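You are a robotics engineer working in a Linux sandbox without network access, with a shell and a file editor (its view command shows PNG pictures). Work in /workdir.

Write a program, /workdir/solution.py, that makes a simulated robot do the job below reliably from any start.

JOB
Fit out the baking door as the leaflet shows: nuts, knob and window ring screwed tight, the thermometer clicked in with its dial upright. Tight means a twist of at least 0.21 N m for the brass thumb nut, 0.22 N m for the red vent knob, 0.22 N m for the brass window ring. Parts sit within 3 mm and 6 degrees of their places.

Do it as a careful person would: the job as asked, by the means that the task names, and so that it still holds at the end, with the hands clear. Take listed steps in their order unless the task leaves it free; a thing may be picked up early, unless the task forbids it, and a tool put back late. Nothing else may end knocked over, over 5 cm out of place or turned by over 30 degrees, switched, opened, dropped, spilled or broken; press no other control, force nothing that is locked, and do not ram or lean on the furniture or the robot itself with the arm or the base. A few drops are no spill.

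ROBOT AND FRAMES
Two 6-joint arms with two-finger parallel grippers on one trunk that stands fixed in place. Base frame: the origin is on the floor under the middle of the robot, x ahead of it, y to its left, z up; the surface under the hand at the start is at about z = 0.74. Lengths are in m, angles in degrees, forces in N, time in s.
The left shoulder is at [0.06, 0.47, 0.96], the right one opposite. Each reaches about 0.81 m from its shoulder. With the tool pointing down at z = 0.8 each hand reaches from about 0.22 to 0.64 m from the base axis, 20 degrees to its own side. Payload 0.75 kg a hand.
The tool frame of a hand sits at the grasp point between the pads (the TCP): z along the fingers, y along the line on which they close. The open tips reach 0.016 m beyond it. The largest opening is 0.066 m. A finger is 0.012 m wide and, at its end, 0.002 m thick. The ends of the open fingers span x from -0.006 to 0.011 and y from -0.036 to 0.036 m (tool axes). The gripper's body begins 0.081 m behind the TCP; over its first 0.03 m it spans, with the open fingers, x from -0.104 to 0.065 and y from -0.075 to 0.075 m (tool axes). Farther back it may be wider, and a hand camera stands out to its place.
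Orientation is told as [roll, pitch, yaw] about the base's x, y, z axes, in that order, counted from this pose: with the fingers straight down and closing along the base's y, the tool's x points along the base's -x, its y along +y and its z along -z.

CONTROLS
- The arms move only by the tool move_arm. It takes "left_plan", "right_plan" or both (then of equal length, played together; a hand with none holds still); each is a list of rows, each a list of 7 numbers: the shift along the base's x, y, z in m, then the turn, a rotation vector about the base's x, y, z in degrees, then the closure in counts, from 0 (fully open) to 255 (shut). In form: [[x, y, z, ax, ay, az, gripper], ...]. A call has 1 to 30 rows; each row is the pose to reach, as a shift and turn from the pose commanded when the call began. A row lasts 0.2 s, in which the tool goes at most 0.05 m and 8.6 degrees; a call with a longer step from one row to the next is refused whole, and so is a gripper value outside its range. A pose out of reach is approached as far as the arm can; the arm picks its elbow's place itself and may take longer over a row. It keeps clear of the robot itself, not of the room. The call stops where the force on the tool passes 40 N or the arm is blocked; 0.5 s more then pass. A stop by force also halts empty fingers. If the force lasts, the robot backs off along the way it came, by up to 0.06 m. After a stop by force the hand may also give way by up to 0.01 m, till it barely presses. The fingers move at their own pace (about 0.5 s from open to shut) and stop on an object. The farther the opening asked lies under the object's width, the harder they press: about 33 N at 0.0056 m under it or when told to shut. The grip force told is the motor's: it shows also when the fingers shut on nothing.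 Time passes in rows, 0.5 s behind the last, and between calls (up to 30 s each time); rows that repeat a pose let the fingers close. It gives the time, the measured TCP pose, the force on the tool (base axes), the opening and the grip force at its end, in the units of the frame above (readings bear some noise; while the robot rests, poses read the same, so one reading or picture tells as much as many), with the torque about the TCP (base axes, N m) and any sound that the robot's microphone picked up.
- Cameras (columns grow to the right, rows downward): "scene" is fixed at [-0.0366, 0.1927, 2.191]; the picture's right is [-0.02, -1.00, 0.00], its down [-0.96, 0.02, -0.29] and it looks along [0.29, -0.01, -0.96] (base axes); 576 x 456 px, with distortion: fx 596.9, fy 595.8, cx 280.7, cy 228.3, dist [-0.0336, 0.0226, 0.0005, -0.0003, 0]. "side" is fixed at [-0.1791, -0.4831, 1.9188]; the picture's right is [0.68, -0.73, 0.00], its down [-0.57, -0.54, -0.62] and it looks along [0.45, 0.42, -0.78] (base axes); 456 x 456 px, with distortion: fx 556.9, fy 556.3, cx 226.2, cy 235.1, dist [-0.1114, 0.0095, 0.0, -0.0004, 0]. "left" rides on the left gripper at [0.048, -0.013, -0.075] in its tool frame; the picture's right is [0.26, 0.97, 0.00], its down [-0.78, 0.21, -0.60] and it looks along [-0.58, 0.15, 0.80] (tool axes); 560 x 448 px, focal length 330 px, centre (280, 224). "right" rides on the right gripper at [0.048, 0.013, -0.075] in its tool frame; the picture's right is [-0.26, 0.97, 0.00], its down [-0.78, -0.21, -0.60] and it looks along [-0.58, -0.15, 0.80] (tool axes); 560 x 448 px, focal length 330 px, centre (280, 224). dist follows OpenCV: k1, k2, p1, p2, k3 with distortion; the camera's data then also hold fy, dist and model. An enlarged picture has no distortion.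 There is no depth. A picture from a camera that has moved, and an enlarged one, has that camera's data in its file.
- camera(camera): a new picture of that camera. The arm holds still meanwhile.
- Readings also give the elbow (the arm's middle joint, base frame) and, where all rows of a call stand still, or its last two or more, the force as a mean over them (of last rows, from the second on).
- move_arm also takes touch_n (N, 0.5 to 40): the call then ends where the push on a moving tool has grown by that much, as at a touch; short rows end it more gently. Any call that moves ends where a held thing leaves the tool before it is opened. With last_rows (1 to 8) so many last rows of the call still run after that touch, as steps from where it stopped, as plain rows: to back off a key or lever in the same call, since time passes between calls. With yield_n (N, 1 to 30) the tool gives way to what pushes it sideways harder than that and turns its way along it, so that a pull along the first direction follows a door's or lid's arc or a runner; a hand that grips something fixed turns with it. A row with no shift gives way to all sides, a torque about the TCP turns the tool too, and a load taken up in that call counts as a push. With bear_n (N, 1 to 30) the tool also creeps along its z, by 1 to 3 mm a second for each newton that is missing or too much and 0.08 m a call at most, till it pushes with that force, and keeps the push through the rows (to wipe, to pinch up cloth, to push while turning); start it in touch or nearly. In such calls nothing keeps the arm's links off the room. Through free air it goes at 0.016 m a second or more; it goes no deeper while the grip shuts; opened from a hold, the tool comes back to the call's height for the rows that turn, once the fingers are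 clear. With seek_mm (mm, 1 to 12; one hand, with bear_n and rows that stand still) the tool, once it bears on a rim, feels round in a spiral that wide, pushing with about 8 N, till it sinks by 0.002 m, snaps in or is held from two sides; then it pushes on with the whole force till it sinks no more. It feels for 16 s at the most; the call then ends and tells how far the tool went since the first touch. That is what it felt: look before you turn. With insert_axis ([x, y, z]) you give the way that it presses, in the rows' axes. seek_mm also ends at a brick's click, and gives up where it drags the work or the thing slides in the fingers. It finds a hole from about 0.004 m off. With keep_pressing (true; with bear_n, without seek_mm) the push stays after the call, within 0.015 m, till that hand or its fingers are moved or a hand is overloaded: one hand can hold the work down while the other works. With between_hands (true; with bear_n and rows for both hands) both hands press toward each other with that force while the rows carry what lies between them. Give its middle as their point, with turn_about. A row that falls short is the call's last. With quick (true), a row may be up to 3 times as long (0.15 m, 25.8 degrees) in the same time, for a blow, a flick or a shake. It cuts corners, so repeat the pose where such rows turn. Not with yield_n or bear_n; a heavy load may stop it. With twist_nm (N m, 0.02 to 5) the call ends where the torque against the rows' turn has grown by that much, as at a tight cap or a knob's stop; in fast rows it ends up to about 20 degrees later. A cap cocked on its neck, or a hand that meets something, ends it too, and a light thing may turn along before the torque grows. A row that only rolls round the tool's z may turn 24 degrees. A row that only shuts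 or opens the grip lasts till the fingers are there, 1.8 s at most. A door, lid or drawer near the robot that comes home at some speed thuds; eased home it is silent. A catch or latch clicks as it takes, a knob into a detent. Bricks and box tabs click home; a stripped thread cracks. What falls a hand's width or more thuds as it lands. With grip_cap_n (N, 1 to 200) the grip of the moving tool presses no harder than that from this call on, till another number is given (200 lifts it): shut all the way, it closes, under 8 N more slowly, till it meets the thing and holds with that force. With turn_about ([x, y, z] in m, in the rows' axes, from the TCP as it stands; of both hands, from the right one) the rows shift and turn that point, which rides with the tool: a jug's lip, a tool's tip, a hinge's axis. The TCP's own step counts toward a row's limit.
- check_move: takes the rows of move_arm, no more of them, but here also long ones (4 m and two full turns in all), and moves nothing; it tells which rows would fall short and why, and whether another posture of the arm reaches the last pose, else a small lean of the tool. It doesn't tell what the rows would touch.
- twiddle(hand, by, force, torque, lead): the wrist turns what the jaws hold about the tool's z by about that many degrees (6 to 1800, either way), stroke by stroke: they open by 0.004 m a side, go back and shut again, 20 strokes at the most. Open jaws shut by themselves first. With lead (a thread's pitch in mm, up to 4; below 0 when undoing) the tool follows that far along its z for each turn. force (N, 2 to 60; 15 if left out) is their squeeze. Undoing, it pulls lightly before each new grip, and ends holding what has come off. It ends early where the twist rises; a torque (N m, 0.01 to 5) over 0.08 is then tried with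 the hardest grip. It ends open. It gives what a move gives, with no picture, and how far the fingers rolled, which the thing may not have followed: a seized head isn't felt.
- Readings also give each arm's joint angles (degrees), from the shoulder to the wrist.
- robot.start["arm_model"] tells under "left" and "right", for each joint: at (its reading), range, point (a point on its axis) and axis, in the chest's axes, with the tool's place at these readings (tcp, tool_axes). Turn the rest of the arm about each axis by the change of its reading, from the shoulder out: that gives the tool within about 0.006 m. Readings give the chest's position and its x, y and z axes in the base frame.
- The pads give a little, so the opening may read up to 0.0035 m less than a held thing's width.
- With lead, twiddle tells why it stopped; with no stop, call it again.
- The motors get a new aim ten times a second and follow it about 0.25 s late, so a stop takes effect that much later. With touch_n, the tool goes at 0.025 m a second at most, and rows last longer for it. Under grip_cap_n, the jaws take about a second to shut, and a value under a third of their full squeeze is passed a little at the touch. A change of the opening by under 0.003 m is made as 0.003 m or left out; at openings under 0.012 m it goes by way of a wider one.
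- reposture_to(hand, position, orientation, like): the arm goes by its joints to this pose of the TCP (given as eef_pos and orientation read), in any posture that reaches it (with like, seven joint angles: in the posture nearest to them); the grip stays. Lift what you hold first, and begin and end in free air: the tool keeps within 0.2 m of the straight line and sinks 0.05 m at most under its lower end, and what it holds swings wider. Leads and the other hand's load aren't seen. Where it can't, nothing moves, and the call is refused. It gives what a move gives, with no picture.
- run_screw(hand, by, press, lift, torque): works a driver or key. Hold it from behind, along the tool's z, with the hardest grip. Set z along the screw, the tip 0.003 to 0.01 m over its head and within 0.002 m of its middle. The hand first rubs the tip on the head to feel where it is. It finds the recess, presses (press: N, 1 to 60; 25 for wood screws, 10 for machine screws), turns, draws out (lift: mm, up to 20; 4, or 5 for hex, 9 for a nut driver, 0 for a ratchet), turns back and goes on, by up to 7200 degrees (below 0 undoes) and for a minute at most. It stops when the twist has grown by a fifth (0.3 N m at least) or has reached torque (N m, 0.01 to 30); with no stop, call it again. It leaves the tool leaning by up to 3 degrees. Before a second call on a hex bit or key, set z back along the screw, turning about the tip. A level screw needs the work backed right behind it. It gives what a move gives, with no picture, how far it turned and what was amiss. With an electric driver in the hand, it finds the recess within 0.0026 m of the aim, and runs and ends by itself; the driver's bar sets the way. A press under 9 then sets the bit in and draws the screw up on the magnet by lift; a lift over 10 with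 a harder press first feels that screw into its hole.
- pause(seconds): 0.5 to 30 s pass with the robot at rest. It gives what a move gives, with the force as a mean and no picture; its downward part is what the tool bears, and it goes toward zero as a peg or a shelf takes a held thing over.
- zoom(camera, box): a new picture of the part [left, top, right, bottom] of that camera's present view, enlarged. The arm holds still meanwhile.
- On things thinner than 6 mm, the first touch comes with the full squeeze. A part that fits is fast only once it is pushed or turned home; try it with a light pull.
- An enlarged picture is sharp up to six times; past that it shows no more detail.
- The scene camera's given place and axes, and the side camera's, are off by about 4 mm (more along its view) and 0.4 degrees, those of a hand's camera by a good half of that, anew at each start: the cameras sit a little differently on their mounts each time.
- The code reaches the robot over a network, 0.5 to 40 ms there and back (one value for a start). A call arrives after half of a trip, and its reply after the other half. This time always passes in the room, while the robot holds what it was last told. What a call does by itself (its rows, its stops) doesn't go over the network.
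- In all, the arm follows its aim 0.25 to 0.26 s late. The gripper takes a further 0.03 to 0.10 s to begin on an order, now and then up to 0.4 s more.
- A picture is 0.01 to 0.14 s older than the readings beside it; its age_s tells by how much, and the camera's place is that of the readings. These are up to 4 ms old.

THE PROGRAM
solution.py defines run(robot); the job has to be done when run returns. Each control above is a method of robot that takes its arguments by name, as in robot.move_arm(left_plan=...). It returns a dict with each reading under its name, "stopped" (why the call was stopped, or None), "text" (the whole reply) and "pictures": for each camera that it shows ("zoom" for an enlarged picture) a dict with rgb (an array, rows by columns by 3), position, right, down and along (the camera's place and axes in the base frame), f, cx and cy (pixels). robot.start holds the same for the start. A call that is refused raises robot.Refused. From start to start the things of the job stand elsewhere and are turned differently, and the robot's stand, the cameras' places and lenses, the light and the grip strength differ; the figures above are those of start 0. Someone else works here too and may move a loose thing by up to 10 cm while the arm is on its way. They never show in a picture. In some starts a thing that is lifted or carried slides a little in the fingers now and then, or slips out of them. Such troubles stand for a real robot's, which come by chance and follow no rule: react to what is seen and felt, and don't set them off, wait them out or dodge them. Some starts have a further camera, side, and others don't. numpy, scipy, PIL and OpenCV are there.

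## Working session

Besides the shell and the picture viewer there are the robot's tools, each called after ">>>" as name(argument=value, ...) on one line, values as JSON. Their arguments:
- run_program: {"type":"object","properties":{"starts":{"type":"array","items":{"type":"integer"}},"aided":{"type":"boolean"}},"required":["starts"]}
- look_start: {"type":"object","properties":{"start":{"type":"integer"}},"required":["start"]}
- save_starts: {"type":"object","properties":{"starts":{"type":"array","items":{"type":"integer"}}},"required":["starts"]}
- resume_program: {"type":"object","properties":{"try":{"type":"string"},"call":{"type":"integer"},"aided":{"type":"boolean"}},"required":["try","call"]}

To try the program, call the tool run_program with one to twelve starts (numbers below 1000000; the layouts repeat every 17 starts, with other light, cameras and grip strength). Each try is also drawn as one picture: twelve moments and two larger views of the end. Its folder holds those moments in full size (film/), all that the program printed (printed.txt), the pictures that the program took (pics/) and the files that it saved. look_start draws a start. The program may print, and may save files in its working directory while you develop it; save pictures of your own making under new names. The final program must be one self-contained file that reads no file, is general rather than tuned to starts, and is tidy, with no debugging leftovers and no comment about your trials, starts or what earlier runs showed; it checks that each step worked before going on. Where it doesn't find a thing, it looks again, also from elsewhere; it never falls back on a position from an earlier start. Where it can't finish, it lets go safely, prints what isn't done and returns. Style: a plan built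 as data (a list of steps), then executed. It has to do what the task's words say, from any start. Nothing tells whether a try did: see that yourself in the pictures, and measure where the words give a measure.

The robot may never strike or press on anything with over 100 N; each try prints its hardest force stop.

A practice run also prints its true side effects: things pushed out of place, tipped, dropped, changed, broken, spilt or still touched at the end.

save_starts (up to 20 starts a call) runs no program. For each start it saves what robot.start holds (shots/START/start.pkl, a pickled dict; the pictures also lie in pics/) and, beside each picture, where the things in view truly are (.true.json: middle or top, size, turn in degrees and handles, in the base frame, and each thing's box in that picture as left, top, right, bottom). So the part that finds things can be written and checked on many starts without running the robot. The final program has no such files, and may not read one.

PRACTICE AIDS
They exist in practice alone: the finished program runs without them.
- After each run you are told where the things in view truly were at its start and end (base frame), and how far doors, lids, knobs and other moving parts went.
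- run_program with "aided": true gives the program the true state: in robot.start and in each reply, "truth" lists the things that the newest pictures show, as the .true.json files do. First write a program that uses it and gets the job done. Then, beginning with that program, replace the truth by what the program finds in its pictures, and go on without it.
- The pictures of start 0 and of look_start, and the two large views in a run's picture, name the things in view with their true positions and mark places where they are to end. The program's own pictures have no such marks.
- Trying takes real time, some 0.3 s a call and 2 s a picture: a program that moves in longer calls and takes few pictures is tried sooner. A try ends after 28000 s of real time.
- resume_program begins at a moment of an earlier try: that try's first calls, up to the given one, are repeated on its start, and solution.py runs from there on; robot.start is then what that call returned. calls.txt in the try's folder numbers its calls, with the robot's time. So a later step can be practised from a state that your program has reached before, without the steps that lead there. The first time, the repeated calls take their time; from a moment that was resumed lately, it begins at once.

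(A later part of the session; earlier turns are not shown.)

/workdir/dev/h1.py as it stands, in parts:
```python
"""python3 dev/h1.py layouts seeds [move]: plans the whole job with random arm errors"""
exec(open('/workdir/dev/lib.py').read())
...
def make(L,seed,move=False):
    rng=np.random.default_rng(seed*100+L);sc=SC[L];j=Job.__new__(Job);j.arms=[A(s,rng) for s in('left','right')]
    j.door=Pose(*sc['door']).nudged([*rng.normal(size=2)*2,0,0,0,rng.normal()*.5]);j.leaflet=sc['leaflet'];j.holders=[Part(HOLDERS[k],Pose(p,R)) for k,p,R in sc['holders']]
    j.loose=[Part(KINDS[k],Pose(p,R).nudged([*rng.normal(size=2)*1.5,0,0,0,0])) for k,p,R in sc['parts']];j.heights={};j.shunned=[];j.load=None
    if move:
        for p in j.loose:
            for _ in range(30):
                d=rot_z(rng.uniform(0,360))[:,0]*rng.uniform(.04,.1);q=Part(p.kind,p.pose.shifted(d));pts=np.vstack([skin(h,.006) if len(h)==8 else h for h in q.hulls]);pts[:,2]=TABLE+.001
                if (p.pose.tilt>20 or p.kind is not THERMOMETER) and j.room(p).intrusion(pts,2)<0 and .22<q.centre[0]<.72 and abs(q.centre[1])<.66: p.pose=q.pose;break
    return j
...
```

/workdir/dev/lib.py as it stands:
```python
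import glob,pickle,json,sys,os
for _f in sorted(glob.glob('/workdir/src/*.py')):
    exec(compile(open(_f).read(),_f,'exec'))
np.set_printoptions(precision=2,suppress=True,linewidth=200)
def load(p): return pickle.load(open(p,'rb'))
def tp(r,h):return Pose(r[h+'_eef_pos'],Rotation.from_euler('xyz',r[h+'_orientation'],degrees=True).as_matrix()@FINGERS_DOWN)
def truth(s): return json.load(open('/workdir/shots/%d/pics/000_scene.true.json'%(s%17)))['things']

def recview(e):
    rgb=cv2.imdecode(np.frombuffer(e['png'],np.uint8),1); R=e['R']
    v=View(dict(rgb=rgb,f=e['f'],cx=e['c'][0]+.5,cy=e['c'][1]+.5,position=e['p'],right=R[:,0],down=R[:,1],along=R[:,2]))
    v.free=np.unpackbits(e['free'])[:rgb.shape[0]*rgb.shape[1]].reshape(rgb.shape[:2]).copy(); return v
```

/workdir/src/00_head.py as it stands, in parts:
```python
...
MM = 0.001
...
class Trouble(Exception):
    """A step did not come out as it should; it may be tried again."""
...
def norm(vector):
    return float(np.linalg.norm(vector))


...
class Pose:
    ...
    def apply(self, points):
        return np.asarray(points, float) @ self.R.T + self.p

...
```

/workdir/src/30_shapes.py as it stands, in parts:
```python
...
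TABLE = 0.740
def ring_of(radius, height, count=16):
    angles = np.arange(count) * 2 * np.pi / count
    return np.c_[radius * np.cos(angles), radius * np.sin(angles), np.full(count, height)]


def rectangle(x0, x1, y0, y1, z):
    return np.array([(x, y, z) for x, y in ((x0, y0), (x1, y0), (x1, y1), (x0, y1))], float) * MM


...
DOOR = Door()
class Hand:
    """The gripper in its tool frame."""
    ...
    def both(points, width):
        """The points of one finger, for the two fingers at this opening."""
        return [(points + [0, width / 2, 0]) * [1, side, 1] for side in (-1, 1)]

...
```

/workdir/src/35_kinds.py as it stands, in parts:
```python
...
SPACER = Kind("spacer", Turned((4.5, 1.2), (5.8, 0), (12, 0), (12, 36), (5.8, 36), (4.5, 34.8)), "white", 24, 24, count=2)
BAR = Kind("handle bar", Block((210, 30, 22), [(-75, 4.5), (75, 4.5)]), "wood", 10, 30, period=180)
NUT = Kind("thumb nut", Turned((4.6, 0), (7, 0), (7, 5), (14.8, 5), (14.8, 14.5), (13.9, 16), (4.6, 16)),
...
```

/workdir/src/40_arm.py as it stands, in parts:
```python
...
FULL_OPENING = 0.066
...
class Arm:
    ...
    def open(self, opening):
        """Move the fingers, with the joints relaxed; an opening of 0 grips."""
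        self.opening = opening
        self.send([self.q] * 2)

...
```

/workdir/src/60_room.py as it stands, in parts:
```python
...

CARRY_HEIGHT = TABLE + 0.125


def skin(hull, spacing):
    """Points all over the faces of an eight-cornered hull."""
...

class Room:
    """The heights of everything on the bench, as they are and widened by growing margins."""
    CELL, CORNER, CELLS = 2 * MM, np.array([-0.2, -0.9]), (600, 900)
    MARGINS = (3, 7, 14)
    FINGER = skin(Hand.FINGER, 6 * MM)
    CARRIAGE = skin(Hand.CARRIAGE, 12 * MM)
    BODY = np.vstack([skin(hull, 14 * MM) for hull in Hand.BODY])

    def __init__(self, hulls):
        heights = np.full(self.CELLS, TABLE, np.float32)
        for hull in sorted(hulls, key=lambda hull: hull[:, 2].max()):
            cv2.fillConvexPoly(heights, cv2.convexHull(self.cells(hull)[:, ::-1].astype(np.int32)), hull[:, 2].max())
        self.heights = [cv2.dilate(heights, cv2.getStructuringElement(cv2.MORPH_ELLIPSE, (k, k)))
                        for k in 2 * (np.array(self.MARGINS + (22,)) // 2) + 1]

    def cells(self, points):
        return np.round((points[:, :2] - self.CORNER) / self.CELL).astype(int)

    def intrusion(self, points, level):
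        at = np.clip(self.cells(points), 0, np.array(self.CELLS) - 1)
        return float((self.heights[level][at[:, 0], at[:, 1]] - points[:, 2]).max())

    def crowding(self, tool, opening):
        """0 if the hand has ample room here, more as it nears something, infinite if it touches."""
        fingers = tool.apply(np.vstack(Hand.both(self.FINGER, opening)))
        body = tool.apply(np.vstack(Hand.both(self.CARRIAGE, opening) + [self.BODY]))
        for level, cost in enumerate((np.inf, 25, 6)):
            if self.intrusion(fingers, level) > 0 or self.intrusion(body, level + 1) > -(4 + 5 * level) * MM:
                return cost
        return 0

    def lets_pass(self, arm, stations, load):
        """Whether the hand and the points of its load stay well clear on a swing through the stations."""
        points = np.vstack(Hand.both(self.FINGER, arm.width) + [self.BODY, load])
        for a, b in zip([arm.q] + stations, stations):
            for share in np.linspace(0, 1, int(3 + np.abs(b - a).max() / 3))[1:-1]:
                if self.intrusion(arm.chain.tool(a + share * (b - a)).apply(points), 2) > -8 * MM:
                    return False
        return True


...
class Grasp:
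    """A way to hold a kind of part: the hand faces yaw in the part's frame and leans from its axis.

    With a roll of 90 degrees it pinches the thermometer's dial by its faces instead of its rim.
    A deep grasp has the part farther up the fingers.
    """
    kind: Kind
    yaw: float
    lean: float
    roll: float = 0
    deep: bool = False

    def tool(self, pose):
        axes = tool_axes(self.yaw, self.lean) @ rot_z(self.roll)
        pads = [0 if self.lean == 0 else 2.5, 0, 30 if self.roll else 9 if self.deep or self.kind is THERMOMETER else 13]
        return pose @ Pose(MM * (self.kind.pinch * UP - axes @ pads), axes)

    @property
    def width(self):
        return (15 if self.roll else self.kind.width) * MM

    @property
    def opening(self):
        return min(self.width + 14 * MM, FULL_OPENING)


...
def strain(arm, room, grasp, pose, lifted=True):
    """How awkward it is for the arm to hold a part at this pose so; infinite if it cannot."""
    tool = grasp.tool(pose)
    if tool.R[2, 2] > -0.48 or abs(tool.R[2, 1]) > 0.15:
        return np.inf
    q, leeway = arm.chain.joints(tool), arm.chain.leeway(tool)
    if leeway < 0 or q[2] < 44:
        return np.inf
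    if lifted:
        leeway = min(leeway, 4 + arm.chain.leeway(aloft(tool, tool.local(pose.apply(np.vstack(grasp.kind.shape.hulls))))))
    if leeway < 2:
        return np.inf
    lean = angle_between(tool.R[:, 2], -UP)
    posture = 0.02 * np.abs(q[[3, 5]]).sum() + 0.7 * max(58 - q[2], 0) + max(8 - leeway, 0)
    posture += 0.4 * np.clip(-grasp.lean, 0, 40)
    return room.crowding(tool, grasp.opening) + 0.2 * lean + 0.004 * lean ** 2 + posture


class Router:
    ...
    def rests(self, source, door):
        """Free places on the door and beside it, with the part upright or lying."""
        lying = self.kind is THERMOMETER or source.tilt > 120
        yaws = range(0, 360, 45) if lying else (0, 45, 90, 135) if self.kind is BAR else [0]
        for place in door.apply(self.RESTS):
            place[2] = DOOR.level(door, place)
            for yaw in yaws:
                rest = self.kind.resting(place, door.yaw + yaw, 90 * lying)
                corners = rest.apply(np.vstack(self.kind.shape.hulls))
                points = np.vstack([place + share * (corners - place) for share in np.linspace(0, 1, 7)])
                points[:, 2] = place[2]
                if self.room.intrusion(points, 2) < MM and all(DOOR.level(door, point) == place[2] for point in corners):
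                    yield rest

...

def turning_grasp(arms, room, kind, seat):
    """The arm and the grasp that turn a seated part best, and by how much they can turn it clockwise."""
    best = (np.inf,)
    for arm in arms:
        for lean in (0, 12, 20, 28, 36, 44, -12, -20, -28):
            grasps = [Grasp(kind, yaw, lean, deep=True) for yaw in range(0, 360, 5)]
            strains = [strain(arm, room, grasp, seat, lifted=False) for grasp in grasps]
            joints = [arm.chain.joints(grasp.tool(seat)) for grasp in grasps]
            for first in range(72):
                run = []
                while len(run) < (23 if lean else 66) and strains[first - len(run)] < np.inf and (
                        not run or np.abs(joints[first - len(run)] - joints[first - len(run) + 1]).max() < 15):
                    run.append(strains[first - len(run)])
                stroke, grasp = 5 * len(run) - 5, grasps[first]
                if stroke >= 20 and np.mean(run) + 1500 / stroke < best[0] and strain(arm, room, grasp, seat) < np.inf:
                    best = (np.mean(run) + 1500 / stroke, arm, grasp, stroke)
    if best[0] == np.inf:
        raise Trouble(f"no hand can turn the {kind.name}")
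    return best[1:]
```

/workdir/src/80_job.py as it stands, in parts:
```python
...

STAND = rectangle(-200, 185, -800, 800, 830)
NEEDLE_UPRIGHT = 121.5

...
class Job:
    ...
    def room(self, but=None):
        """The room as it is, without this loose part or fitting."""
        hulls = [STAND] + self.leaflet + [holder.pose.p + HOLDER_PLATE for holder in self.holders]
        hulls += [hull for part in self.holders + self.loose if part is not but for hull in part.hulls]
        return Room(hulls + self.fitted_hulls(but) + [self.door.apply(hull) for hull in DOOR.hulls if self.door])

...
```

View /tmp/m1.png

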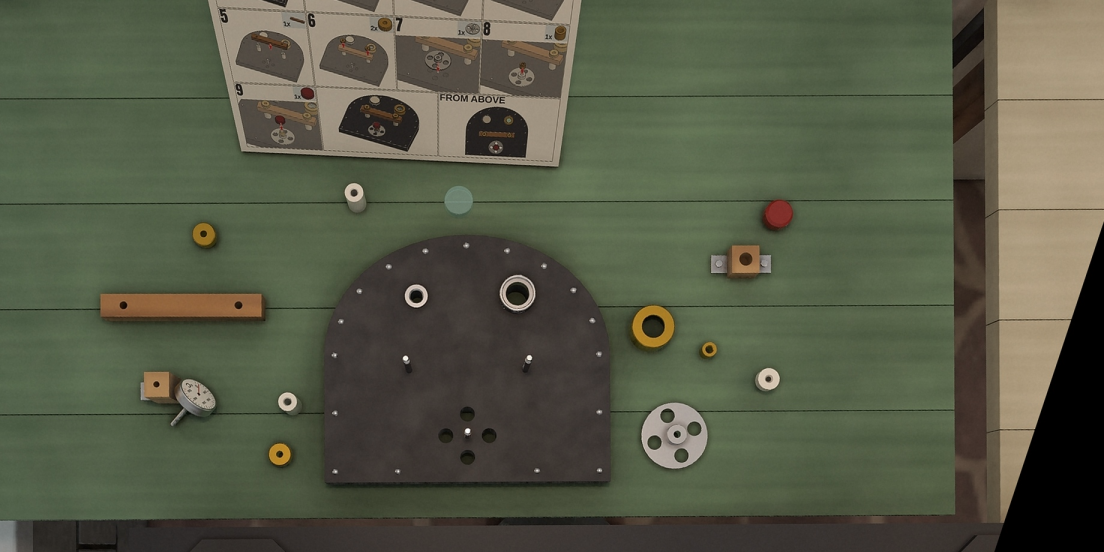

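```bash
cd /workdir && cp -r src /tmp/src_015 && python3 - <<'E'
def edit(p,*pairs):
    s=open(p).read()
    for a,b in pairs:
        assert s.count(a)==1,(p,a[:60],s.count(a))
        s=s.replace(a,b)
    open(p,'w').write(s)
def between(p,a,b,new):
    s=open(p).read();i=s.index(a);j=s.index(b,i) if b else len(s)
    open(p,'w').write(s[:i]+new+s[j:])
open('dev/ed.py','w').write('''def edit(p,*pairs):
    s=open(p).read()
    for a,b in pairs:
        assert s.count(a)==1,(p,a[:60],s.count(a))
        s=s.replace(a,b)
    open(p,'w').write(s)
def between(p,a,b,new):
    s=open(p).read();i=s.index(a);j=s.index(b,i) if b else len(s)
    open(p,'w').write(s[:i]+new+s[j:])
''')
R='src/60_room.py'
between(R,'class Room:','    def cells','''class Room:
    """The heights of everything on the bench, as they are and widened by growing margins.

    It also knows the poses of the hands at which something has gone wrong.
    """
    CELL, CORNER, CELLS = 2 * MM, np.array([-0.2, -0.9]), (600, 900)
    MARGINS = (0, 3, 7, 14, 22)
    CRAMPED = 60
    FINGER = skin(Hand.FINGER, 6 * MM)
    CARRIAGE = skin(Hand.CARRIAGE, 12 * MM)
    BODY = np.vstack([skin(hull, 14 * MM) for hull in Hand.BODY])

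    def __init__(self, hulls, mishaps):
        heights = np.full(self.CELLS, TABLE, np.float32)
        for hull in sorted(hulls, key=lambda hull: hull[:, 2].max()):
            cv2.fillConvexPoly(heights, cv2.convexHull(self.cells(hull)[:, ::-1].astype(np.int32)), hull[:, 2].max())
        self.heights = [cv2.dilate(heights, cv2.getStructuringElement(cv2.MORPH_ELLIPSE, (k, k)))
                        for k in 2 * (np.array(self.MARGINS) // 2) + 1]
        self.mishaps = mishaps

''')
between(R,'    def crowding','    def lets_pass','''    def crowding(self, tool, opening):
        """0 if the hand has ample room here, more as it nears something; infinite if it touches even when opened less."""
        for level, cost in ((3, 0), (2, 6), (1, 25), (0, self.CRAMPED)):
            if level in (3, 0):
                width = opening - NARROWER * (level == 0)
                fingers = tool.apply(np.vstack(Hand.both(self.FINGER, width)))
                body = tool.apply(np.vstack(Hand.both(self.CARRIAGE, width) + [self.BODY]))
            if self.intrusion(fingers, level) <= 0 and self.intrusion(body, level + 1) < (1 - 5 * level) * MM:
                return cost
        return np.inf

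    def mishaps_near(self, tool):
        return sum(norm(other.p - tool.p) < 0.08 and np.trace(other.R.T @ tool.R) > 2.75 for other in self.mishaps)

''')
edit(R,("CARRY_HEIGHT = TABLE + 0.125\n","CARRY_HEIGHT = TABLE + 0.125\nNARROWER = 5 * MM\n"),
 ("apply(points), 2) > -8 * MM","apply(points), 3) > -8 * MM"),("self.room.intrusion(points, 2) < MM","self.room.intrusion(points, 3) < MM"),
 ("    A deep grasp has the part farther up the fingers.\n","    A deep grasp has the part farther up the fingers; a narrow one opens less.\n"),
 ("    deep: bool = False\n","    deep: bool = False\n    narrow: bool = False\n"),
 ("return min(self.width + 14 * MM, FULL_OPENING)","return min(self.width + 14 * MM, FULL_OPENING) - NARROWER * self.narrow"),
 ("    if tool.R[2, 2] > -0.48 or abs(tool.R[2, 1]) > 0.15:\n","    if tool.R[2, 2] > -0.48:\n"),
 ("    if leeway < 0 or q[2] < 44:\n","    if leeway < 0 or q[2] < 33:\n"),
 ("    posture = 0.02 * np.abs(q[[3, 5]]).sum() + 0.7 * max(58 - q[2], 0) + max(8 - leeway, 0)\n    posture += 0.4 * np.clip(-grasp.lean, 0, 40)\n    return room.crowding(tool, grasp.opening) + 0.2 * lean + 0.004 * lean ** 2 + posture\n",
  "    stretch = 0.7 * max(58 - q[2], 0) + 2 * max(46 - q[2], 0)\n    posture = 0.02 * np.abs(q[[3, 5]]).sum() + max(8 - leeway, 0) + 0.4 * np.clip(-grasp.lean, 0, 40)\n    return room.crowding(tool, grasp.opening) + 25 * room.mishaps_near(tool) + 0.2 * lean + 0.004 * lean ** 2 + stretch + posture\n"))
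between(R,'def turning_grasp',None,'''def turning_grasp(arms, room, kind, seat):
    """The arm and the grasp that turn a seated part best, and by how much they can turn it clockwise."""
    best = (np.inf,)
    for arm in arms:
        for lean in (0, 12, 18, 24, 30, 36, 42, -12, -20, -28):
            grasps = [Grasp(kind, yaw, lean, deep=True) for yaw in range(0, 360, 5)]
            strains = [strain(arm, room, grasp, seat, lifted=False) for grasp in grasps]
            joints = [arm.chain.joints(grasp.tool(seat)) for grasp in grasps]
            for first, grasp in enumerate(grasps):
                if strains[first] == np.inf or strain(arm, room, grasp, seat) == np.inf:
                    continue
                run = [strains[first]]
                for k in range(1, 23 if lean else 66):
                    run.append(strains[first - k])
                    if run[-1] == np.inf or np.abs(joints[first - k] - joints[first - k + 1]).max() > 15:
                        break
                    cost = 0.6 * sum(run) / len(run) + 0.4 * max(run) + 300 / k
                    if cost < best[0]:
                        best = (cost, arm, grasp, 5 * k)
    if best[0] == np.inf or best[3] < 15:
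        raise Trouble(f"no hand can turn the {kind.name}")
    return best[1:]
''')
edit('src/35_kinds.py',('"wood", 10, 30, period=180','"wood", 14, 30, period=180'))
edit('src/80_job.py',("STAND = rectangle(-200, 185, -800, 800, 830)\n","STAND = [rectangle(-200, 190, -800, 800, 830)] + [ring_of(0.11, 0.93) + [0.06, y, 0] for y in (0.47, -0.47)]\n"),
 ("hulls = [STAND] + self.leaflet","hulls = STAND + self.leaflet"),
 ("for hull in DOOR.hulls if self.door])","for hull in DOOR.hulls if self.door], self.mishaps)"))
edit('dev/h1.py',("j.shunned=[]","j.mishaps=[]"))
E
export OMP_NUM_THREADS=1; (timeout 570 python3 dev/h1.py "[0,1,3,4,6]" "[1,2]" > /tmp/a.txt &  timeout 570 python3 dev/h1.py "[10,11,12,15,14]" "[1,2]" > /tmp/b.txt; wait); cat /tmp/a.txt /tmp/b.txt
```

```text
0 1 31s thermometer:84l 270/16
0 2 33s thermometer:84l 270/16
1 1 55s 
1 2 65s sight glass:129r 105/40>
3 1 58s turn window ring:l lean 24 span 50 q3 45; thermometer:96l 270/90>
3 2 67s bush:74r 285/40>; thermometer:96l 270/90>
4 1 61s thermometer:70l 270/90>; collar:INF[616. -15.]
4 2 65s thermometer:70l 270/90>; collar:INF[616. -15.]
6 1 32s turn window ring:l lean 24 span 55 q3 46
6 2 34s 
10 1 44s right thumb nut:INF[612.  56.]
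10 2 51s right thumb nut:INF[611.  56.]
11 1 39s sight glass:81r 255/40; window ring:75r 120/0>; turn window ring:l lean 42 span 25 q3 44
11 2 52s sight glass:75r 255/40; window ring:73r 120/0>; turn window ring:l lean 42 span 30 q3 45
12 1 44s 
12 2 46s window ring:117r 105/48
15 1 42s turn window ring:r lean 24 span 50 q3 39; thermometer:73l 270/90>
15 2 53s turn window ring:l lean 42 span 35 q3 45; thermometer:73l 270/90>
14 1 54s 
14 2 51s 
```

```bash
cd /workdir; wc -l src/*; ls dev runs | head -80
```

```text
  124 src/00_head.py
   68 src/10_chain.py
  256 src/20_view.py
  161 src/30_shapes.py
   66 src/35_kinds.py
  254 src/40_arm.py
  158 src/50_scan.py
  206 src/60_room.py
  266 src/70_hands.py
  326 src/80_job.py
   79 src/90_plan.py
 1964 total
dev:
a1.py
a2.out
a2.py
a3.py
a4.py
a5.py
a6.py
a7.py
a8.py
b1.py
b2.py
base0.py
build.py
c1.py
c2.py
c3.py
c4.py
c5.py
c6.py
e1.py
e2.py
e3.py
e4.py
e5.py
ed.py
f1.py
f2.py
f3.py
f4.py
fake.py
g.py
h0.py
h1.py
hooks.py
lib.py
mont.py
ov.py
pnp.pkl
scenes.pkl
show.py
t1.py

runs:
002_start0
003_start11
004_start0
004_start12
004_start2
004_start7
005_start1
005_start2
005_start5
006_start1
006_start7
007_start3
007_start5
008_start1
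008_start11
008_start12
008_start13
008_start2
008_start3
009_start5
011_start1
011_start11
011_start3
011_start7
012_start11
012_start14
012_start15
012_start16
012_start3
012_start7
013_start1
013_start15
013_start2
013_start3
013_start5
013_start7
```

```bash
cd /workdir; cat src/70_hands.py
```

```text
# ---------------------------------------------------------------------------------- handling

LEVEL = ([1, 0, 0], [0, 1, 0])
HOVER = 0.05


def within_reach(arm, tool, reach=0.585):
    """The pose, drawn toward the shoulder if the arm would be nearly stretched there."""
    wrist = tool.p - Chain.HAND * tool.R[:, 2] - arm.shoulder
    beyond = norm(wrist[:2]) - np.sqrt(reach ** 2 - wrist[2] ** 2)
    return tool.shifted(-max(beyond, 0) * unit(wrist * [1, 1, 0]))


def rise(arm, load=NO_LOAD):
    """Lift the hand till it clears everything."""
    goal = aloft(arm.tool, load)
    if goal.p[2] - arm.tool.p[2] > 0.021:
        arm.glide(within_reach(arm, goal))


def drawn_back(arm, q):
    """Joint angles with the hand turned as it is, but higher up and at a middling reach."""
    _, wrist, tool = arm.chain.links(q)
    drawn = arm.shoulder + rot_z(q[0]) @ [0.38, 0, max(wrist[2] - arm.shoulder[2] + 0.06, 0.2)]
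    back = arm.chain.joints(tool.shifted(drawn - wrist))
    return q if back is None else back


def travel(arm, room, tool, load=NO_LOAD):
    """Rise clear of everything and swing to above this pose."""
    rise(arm, load)
    goal = arm.solved(arm.chain, within_reach(arm, aloft(tool, load)))
    first, second = (drawn_back(arm, q) for q in (arm.q, goal))
    ways = ([goal], [first, goal], [second, goal], [first, second, goal])
    arm.swing(*next((way for way in ways if room.lets_pass(arm, way, load)), ways[-1]))


def hover(arm, room, tool, height, load=NO_LOAD):
    """Go to at most this height above a pose."""
    travel(arm, room, tool, load)
    if arm.tool.p[2] > tool.p[2] + height + 0.01 or norm(arm.miss(tool)[:2]) > 0.01:
        arm.glide(tool.raised(min(height, -arm.miss(tool)[2])))


def park(arm, room):
    """Take the arm out to the side, where it hides nothing and is out of the other's way."""
    side = 78 * arm.outward
    tool = Pose(arm.shoulder + rot_z(side) @ [0.36, 0, 0.05], tool_axes(side))
    if norm(arm.miss(tool)) > 0.05:
        travel(arm, room, tool)


def look_from(arm, room, target, yaw, lean, distance, roll=0):
    """Point the hand camera at a target, with the hand turned by yaw from the arm's line; gives whether it can."""
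    axes = tool_axes(heading(target - arm.shoulder) + yaw, lean) @ rot_x(roll)
    eye = target - distance * axes @ arm.mount.R @ unit([0, -0.27, 1])
    tool = within_reach(arm, Pose(eye - axes @ arm.mount.p, axes), 0.56)
    if arm.chain.leeway(tool) < 0 or room.crowding(tool.raised(-0.03), FULL_OPENING):
        return False
    travel(arm, room, tool.raised(-0.02))
    return True


def calibrate(arm, room, door):
    """Look at the door with the hand turned in different ways until the arm's errors are known."""
    seen, fingers = 0, False
    for x, y, *stance in ((-60, 60, 0, 15, 0.33), (0, 0, 0, 12, 0.29), (-20, 30, 65, 0, 0.27, 15), (-20, 30, -70, 5, 0.27, -15),
                          (-70, 90, 150, -5, 0.28), (-40, 40, -140, -5, 0.28), (40, 0, -15, 25, 0.27),
                          (-60, 80, 30, 10, 0.3, -10), (-60, 80, -30, 10, 0.3, 10)):
        if look_from(arm, room, door.apply([x * MM, y * MM * arm.outward, DOOR.TOP]), *stance):
            fingers = fingers or arm.sight_fingers()
            seen += bool(arm.sight_door(door, rough=True))
        if seen >= 6 and fingers:
            break
    if seen < 4 or not fingers:
        raise Trouble(f"the {arm.side} camera could not make out the door")


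def convincing(match):
    return match.share > 0.45 and match.count > 25


def sight_loose(arm, part, reach):
    """Fit a part that rests within reach of where it is thought to be; gives whether it is there."""
    kind, tipped = part.kind, 20 < part.pose.tilt < 160
    view = arm.look(np.vstack([np.vstack(part.hulls) + shift for shift in grid(reach, reach, LEVEL)]))
    turns = np.arange(-12, 13, 3) if kind.period or tipped else [0]
    guesses = [part.pose.turned_about(part.centre, rot_z(turn)) for turn in turns]
    tilting = 2 if tipped or kind is THERMOMETER else 0.3
    pose, match = locate(view, kind.shape, guesses, grid(reach, MM, LEVEL), MM, [5, 5, 1.5, tilting, tilting, 4])
    if convincing(match):
        part.pose = pose
    return convincing(match)


def sight_held(arm, kind, hold):
    """Fit the held part, which may have slid in the fingers; gives its pose in the tool frame, or None."""
    corners = hold.apply(np.vstack(kind.shape.hulls))
    view = arm.look(arm.tool.apply(np.vstack([corners + shift for shift in grid(7 * MM, 7 * MM, np.eye(3))])))
    tool, sigma = arm.tool, [3, 0.7, 3, 1, 4, 2]
    pose, match = refine(view, kind.shape, tool @ hold, sigma, 1.5 * MM, tool.R)
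    if match.share < 0.8:
        waist = hold.apply(kind.pinch * MM * UP)
        guesses = [tool @ hold.turned_about(waist, rot_y(turn)) for turn in range(-24, 25, 4)]
        slid = locate(view, kind.shape, guesses, grid(12 * MM, 0.8 * MM, tool.R.T[[0, 2]]), 0.8 * MM, sigma, tool.R, 5)
        if slid[1].share > match.share + 0.08:
            pose, match = slid
    return tool.inverse() @ pose if convincing(match) else None


def straddle(arm, grasp, part):
    """Bring the open fingers down on both sides of the part."""
    tool = grasp.tool(part.pose)
    arm.opening = grasp.opening
    arm.settle(tool.raised(np.vstack(part.hulls)[:, 2].max() - part.waist[2] + 10 * MM), TCP, MM)
    for short in (1.5 * MM, 0, 0):
        miss = arm.miss(tool.raised(short))
        if miss[2] < -MM:
            arm.slide(miss * [0.5, 0.5, 1])
    if norm(arm.miss(tool)) > 4 * MM:
        raise Trouble(f"the fingers did not get round the {part.kind.name}")


def holding(arm, grasp):
    return abs(arm.width - grasp.width + 1.5 * MM) < 3.2 * MM


def pinch(arm, grasp):
    arm.open(0)
    if not holding(arm, grasp):
        raise Trouble(f"the fingers did not close on the {grasp.kind.name}")


def lower(arm, home, tip, entry, rest):
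    """Feed a held part down its guide, pressing where it sticks above rest; gives how high above home it stops."""
    forces, lag = [3, 6, 9], 0
    while True:
        miss = arm.miss(home, tip)
        step = np.clip(-miss[2] - rest, 4 * MM, 15 * MM) if -miss[2] < entry - 4 * MM else 4 * MM
        arm.slide(np.r_[miss[:2] / 2, -step])
        height = -arm.miss(home, tip)[2]
        lag = max(lag + step + miss[2] + height, 0)
        if height < -3 * MM:
            return height
        if lag > 5 * MM:
            if height < rest or not forces or height > entry - 2 * MM and len(forces) < 3:
                return height
            arm.press(tip, forces.pop(0), wiggle=2)
            arm.send([arm.q + arm.pushing(tip, 0)])
            lag = 2 * MM


def let_go(arm, opening):
    arm.open(opening)
    arm.glide(arm.tool.raised(min(HOVER, aloft(arm.tool).p[2] - arm.tool.p[2])), 0.015)
    arm.opening = FULL_OPENING
    if arm.astray:
        arm.regain_aim()


class Strokes:
    """A hand that turns a seated part about its upright axis; its angle runs clockwise from 0 to span."""
    PITCH = 1.25 * MM
    RISING = 0.16

    def __init__(self, arm, grasp, span, part):
        self.arm, self.grasp, self.span, self.part, self.angle = arm, grasp, span, part, 0
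        self.tip = grasp.tool(part.pose).local(part.waist)

    def tool(self, angle):
        return self.grasp.tool(self.part.pose @ Pose(R=rot_z(-angle)))

    @property
    def offset(self):
        """Where the part is from its place between the fingers, in the tool's axes."""
        return self.arm.tool.local(self.part.waist) - self.tip

    def turn_to(self, angle, step, push=0, **options):
        """Turn the hand in rows of this step, with this further lead in its joints."""
        arm = self.arm
        angles = np.linspace(self.angle, angle, int(2 + abs(angle - self.angle) / step))[1:]
        if self.grasp.lean == 0:
            arm.send([arm.q + push + (angle - self.angle) * np.eye(6)[5] for angle in angles], **options)
        else:
            arm.drive([arm.solved(arm.chain, self.tool(angle)) for angle in angles], push, **options)

    def twist_by(self, turn, newtons=0):
        """Turn the gripped part while bearing down on it; gives the twist at the end, or None if that rose on the way."""
        arm, goal = self.arm, self.angle + turn
        push = arm.pushing(self.tip, newtons) - arm.pushing(self.tip, 0) * (1 if self.grasp.lean else 0.6)
        try:
            self.turn_to(goal, 8 if self.grasp.lean else 11, push, **({"twist_nm": 0.12} if turn > 10 else {}))
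            twist = arm.twist / np.cos(np.radians(self.grasp.lean))
        except Stopped:
            if not holding(arm, self.grasp):
                raise
            twist = None
        self.angle = goal + self.tool(goal).offset_from(arm.tool)[5]
        self.part.pose = self.part.pose.shifted(-self.offset[1] * arm.tool.R[:, 1] * [1, 1, 0])
        return twist

    def grip_at(self, angle):
        """Turn the open hand to this angle and take hold."""
        arm = self.arm
        if abs(angle - self.angle) > 1:
            self.turn_to(angle, 8 if self.grasp.lean else 23)
        self.angle = angle
        for _ in range(2):
            if abs(self.offset[0]) > 1.2 * MM or norm(self.offset) > 2.5 * MM:
                arm.glide(self.tool(angle))
        if abs(self.offset[0]) > 2.5 * MM or norm(self.offset) > 4.5 * MM:
            let_go(arm, self.grasp.opening)
            straddle(arm, replace(self.grasp, yaw=self.grasp.yaw - angle), self.part)
        pinch(arm, self.grasp)

    def release(self):
        self.arm.open(self.grasp.opening)

    def turn(self, turn):
        """Turn the part by so much, in as many strokes as that takes."""
        count = int(1 + abs(turn) / self.span)
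        for stroke in [turn / count] * count:
            self.grip_at(np.clip(self.angle, max(-stroke, 0), self.span - max(stroke, 0)))
            self.turn_to(self.angle + stroke, 8 if self.grasp.lean else 11)
            self.angle += stroke
            self.release()

    def tighten(self, twist, height):
        """Screw the part down from this height till it resists with this twist; gives how far it came down."""
        spent, wary, sunk, twists = 0, 0, 0, [0, 0]
        while spent < 360 * height / self.PITCH + 1500:
            self.grip_at(0)
            spent += 10
            while self.angle < self.span - 5 and abs(self.offset[0]) < 3 * MM:
                start = self.angle
                felt = self.twist_by(min(4 if wary else 110, self.span - start), 1.5 if spent < 400 else 0)
                wary = 4 if felt is None or felt > self.RISING else max(wary - 1, 0)
                twists += [] if felt is None else [felt]
                spent += max(self.angle - start, 8)
                drop = self.PITCH * (self.angle - start) / 360
                self.part.pose, sunk = self.part.pose.raised(-drop * (sunk < height)), sunk + drop
                slips = abs(self.offset[0]) > 2 * MM
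                if min(twists[-2:]) > twist or slips and sorted(twists[-6:])[-2] > 0.85 * twist:
                    return sunk
            self.release()
        raise Trouble(f"the {self.part.kind.name} does not get tight")


def needle_heading(view, pose):
    """Where the red needle points on the dial of a thermometer at this pose, or None if it isn't seen."""
    cells = 0.25 * MM * np.stack([*np.mgrid[-110:111, -110:111], np.zeros((221, 221))], -1)
    pixels = view.project(pose.apply(THERMOMETER.shape.height * UP) + cells)
    red, green, blue = np.moveaxis(view.colours(pixels) + 2, 2, 0)
    redness = np.log(2 * red / (green + blue))
    reddish = (redness > np.median(redness[70:-70, 70:-70]) + 0.3) & view.shows(pixels)
    count, labels = cv2.connectedComponents(np.uint8(reddish))
    patches = sorted((cells[labels == k][:, :2] for k in range(1, count)), key=len, reverse=True)
    for patch in patches:
        if len(patch) > 120:
            spread, axes = np.linalg.eigh(np.cov(patch.T))
            middle = patch.mean(0)
            if spread[1] > 30 * spread[0] and abs(middle @ axes[:, 0]) < 6 * MM < abs(middle @ axes[:, 1]) < 18 * MM:
                return heading(axes[:, 1] * np.sign(middle @ axes[:, 1]))
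    return None
```

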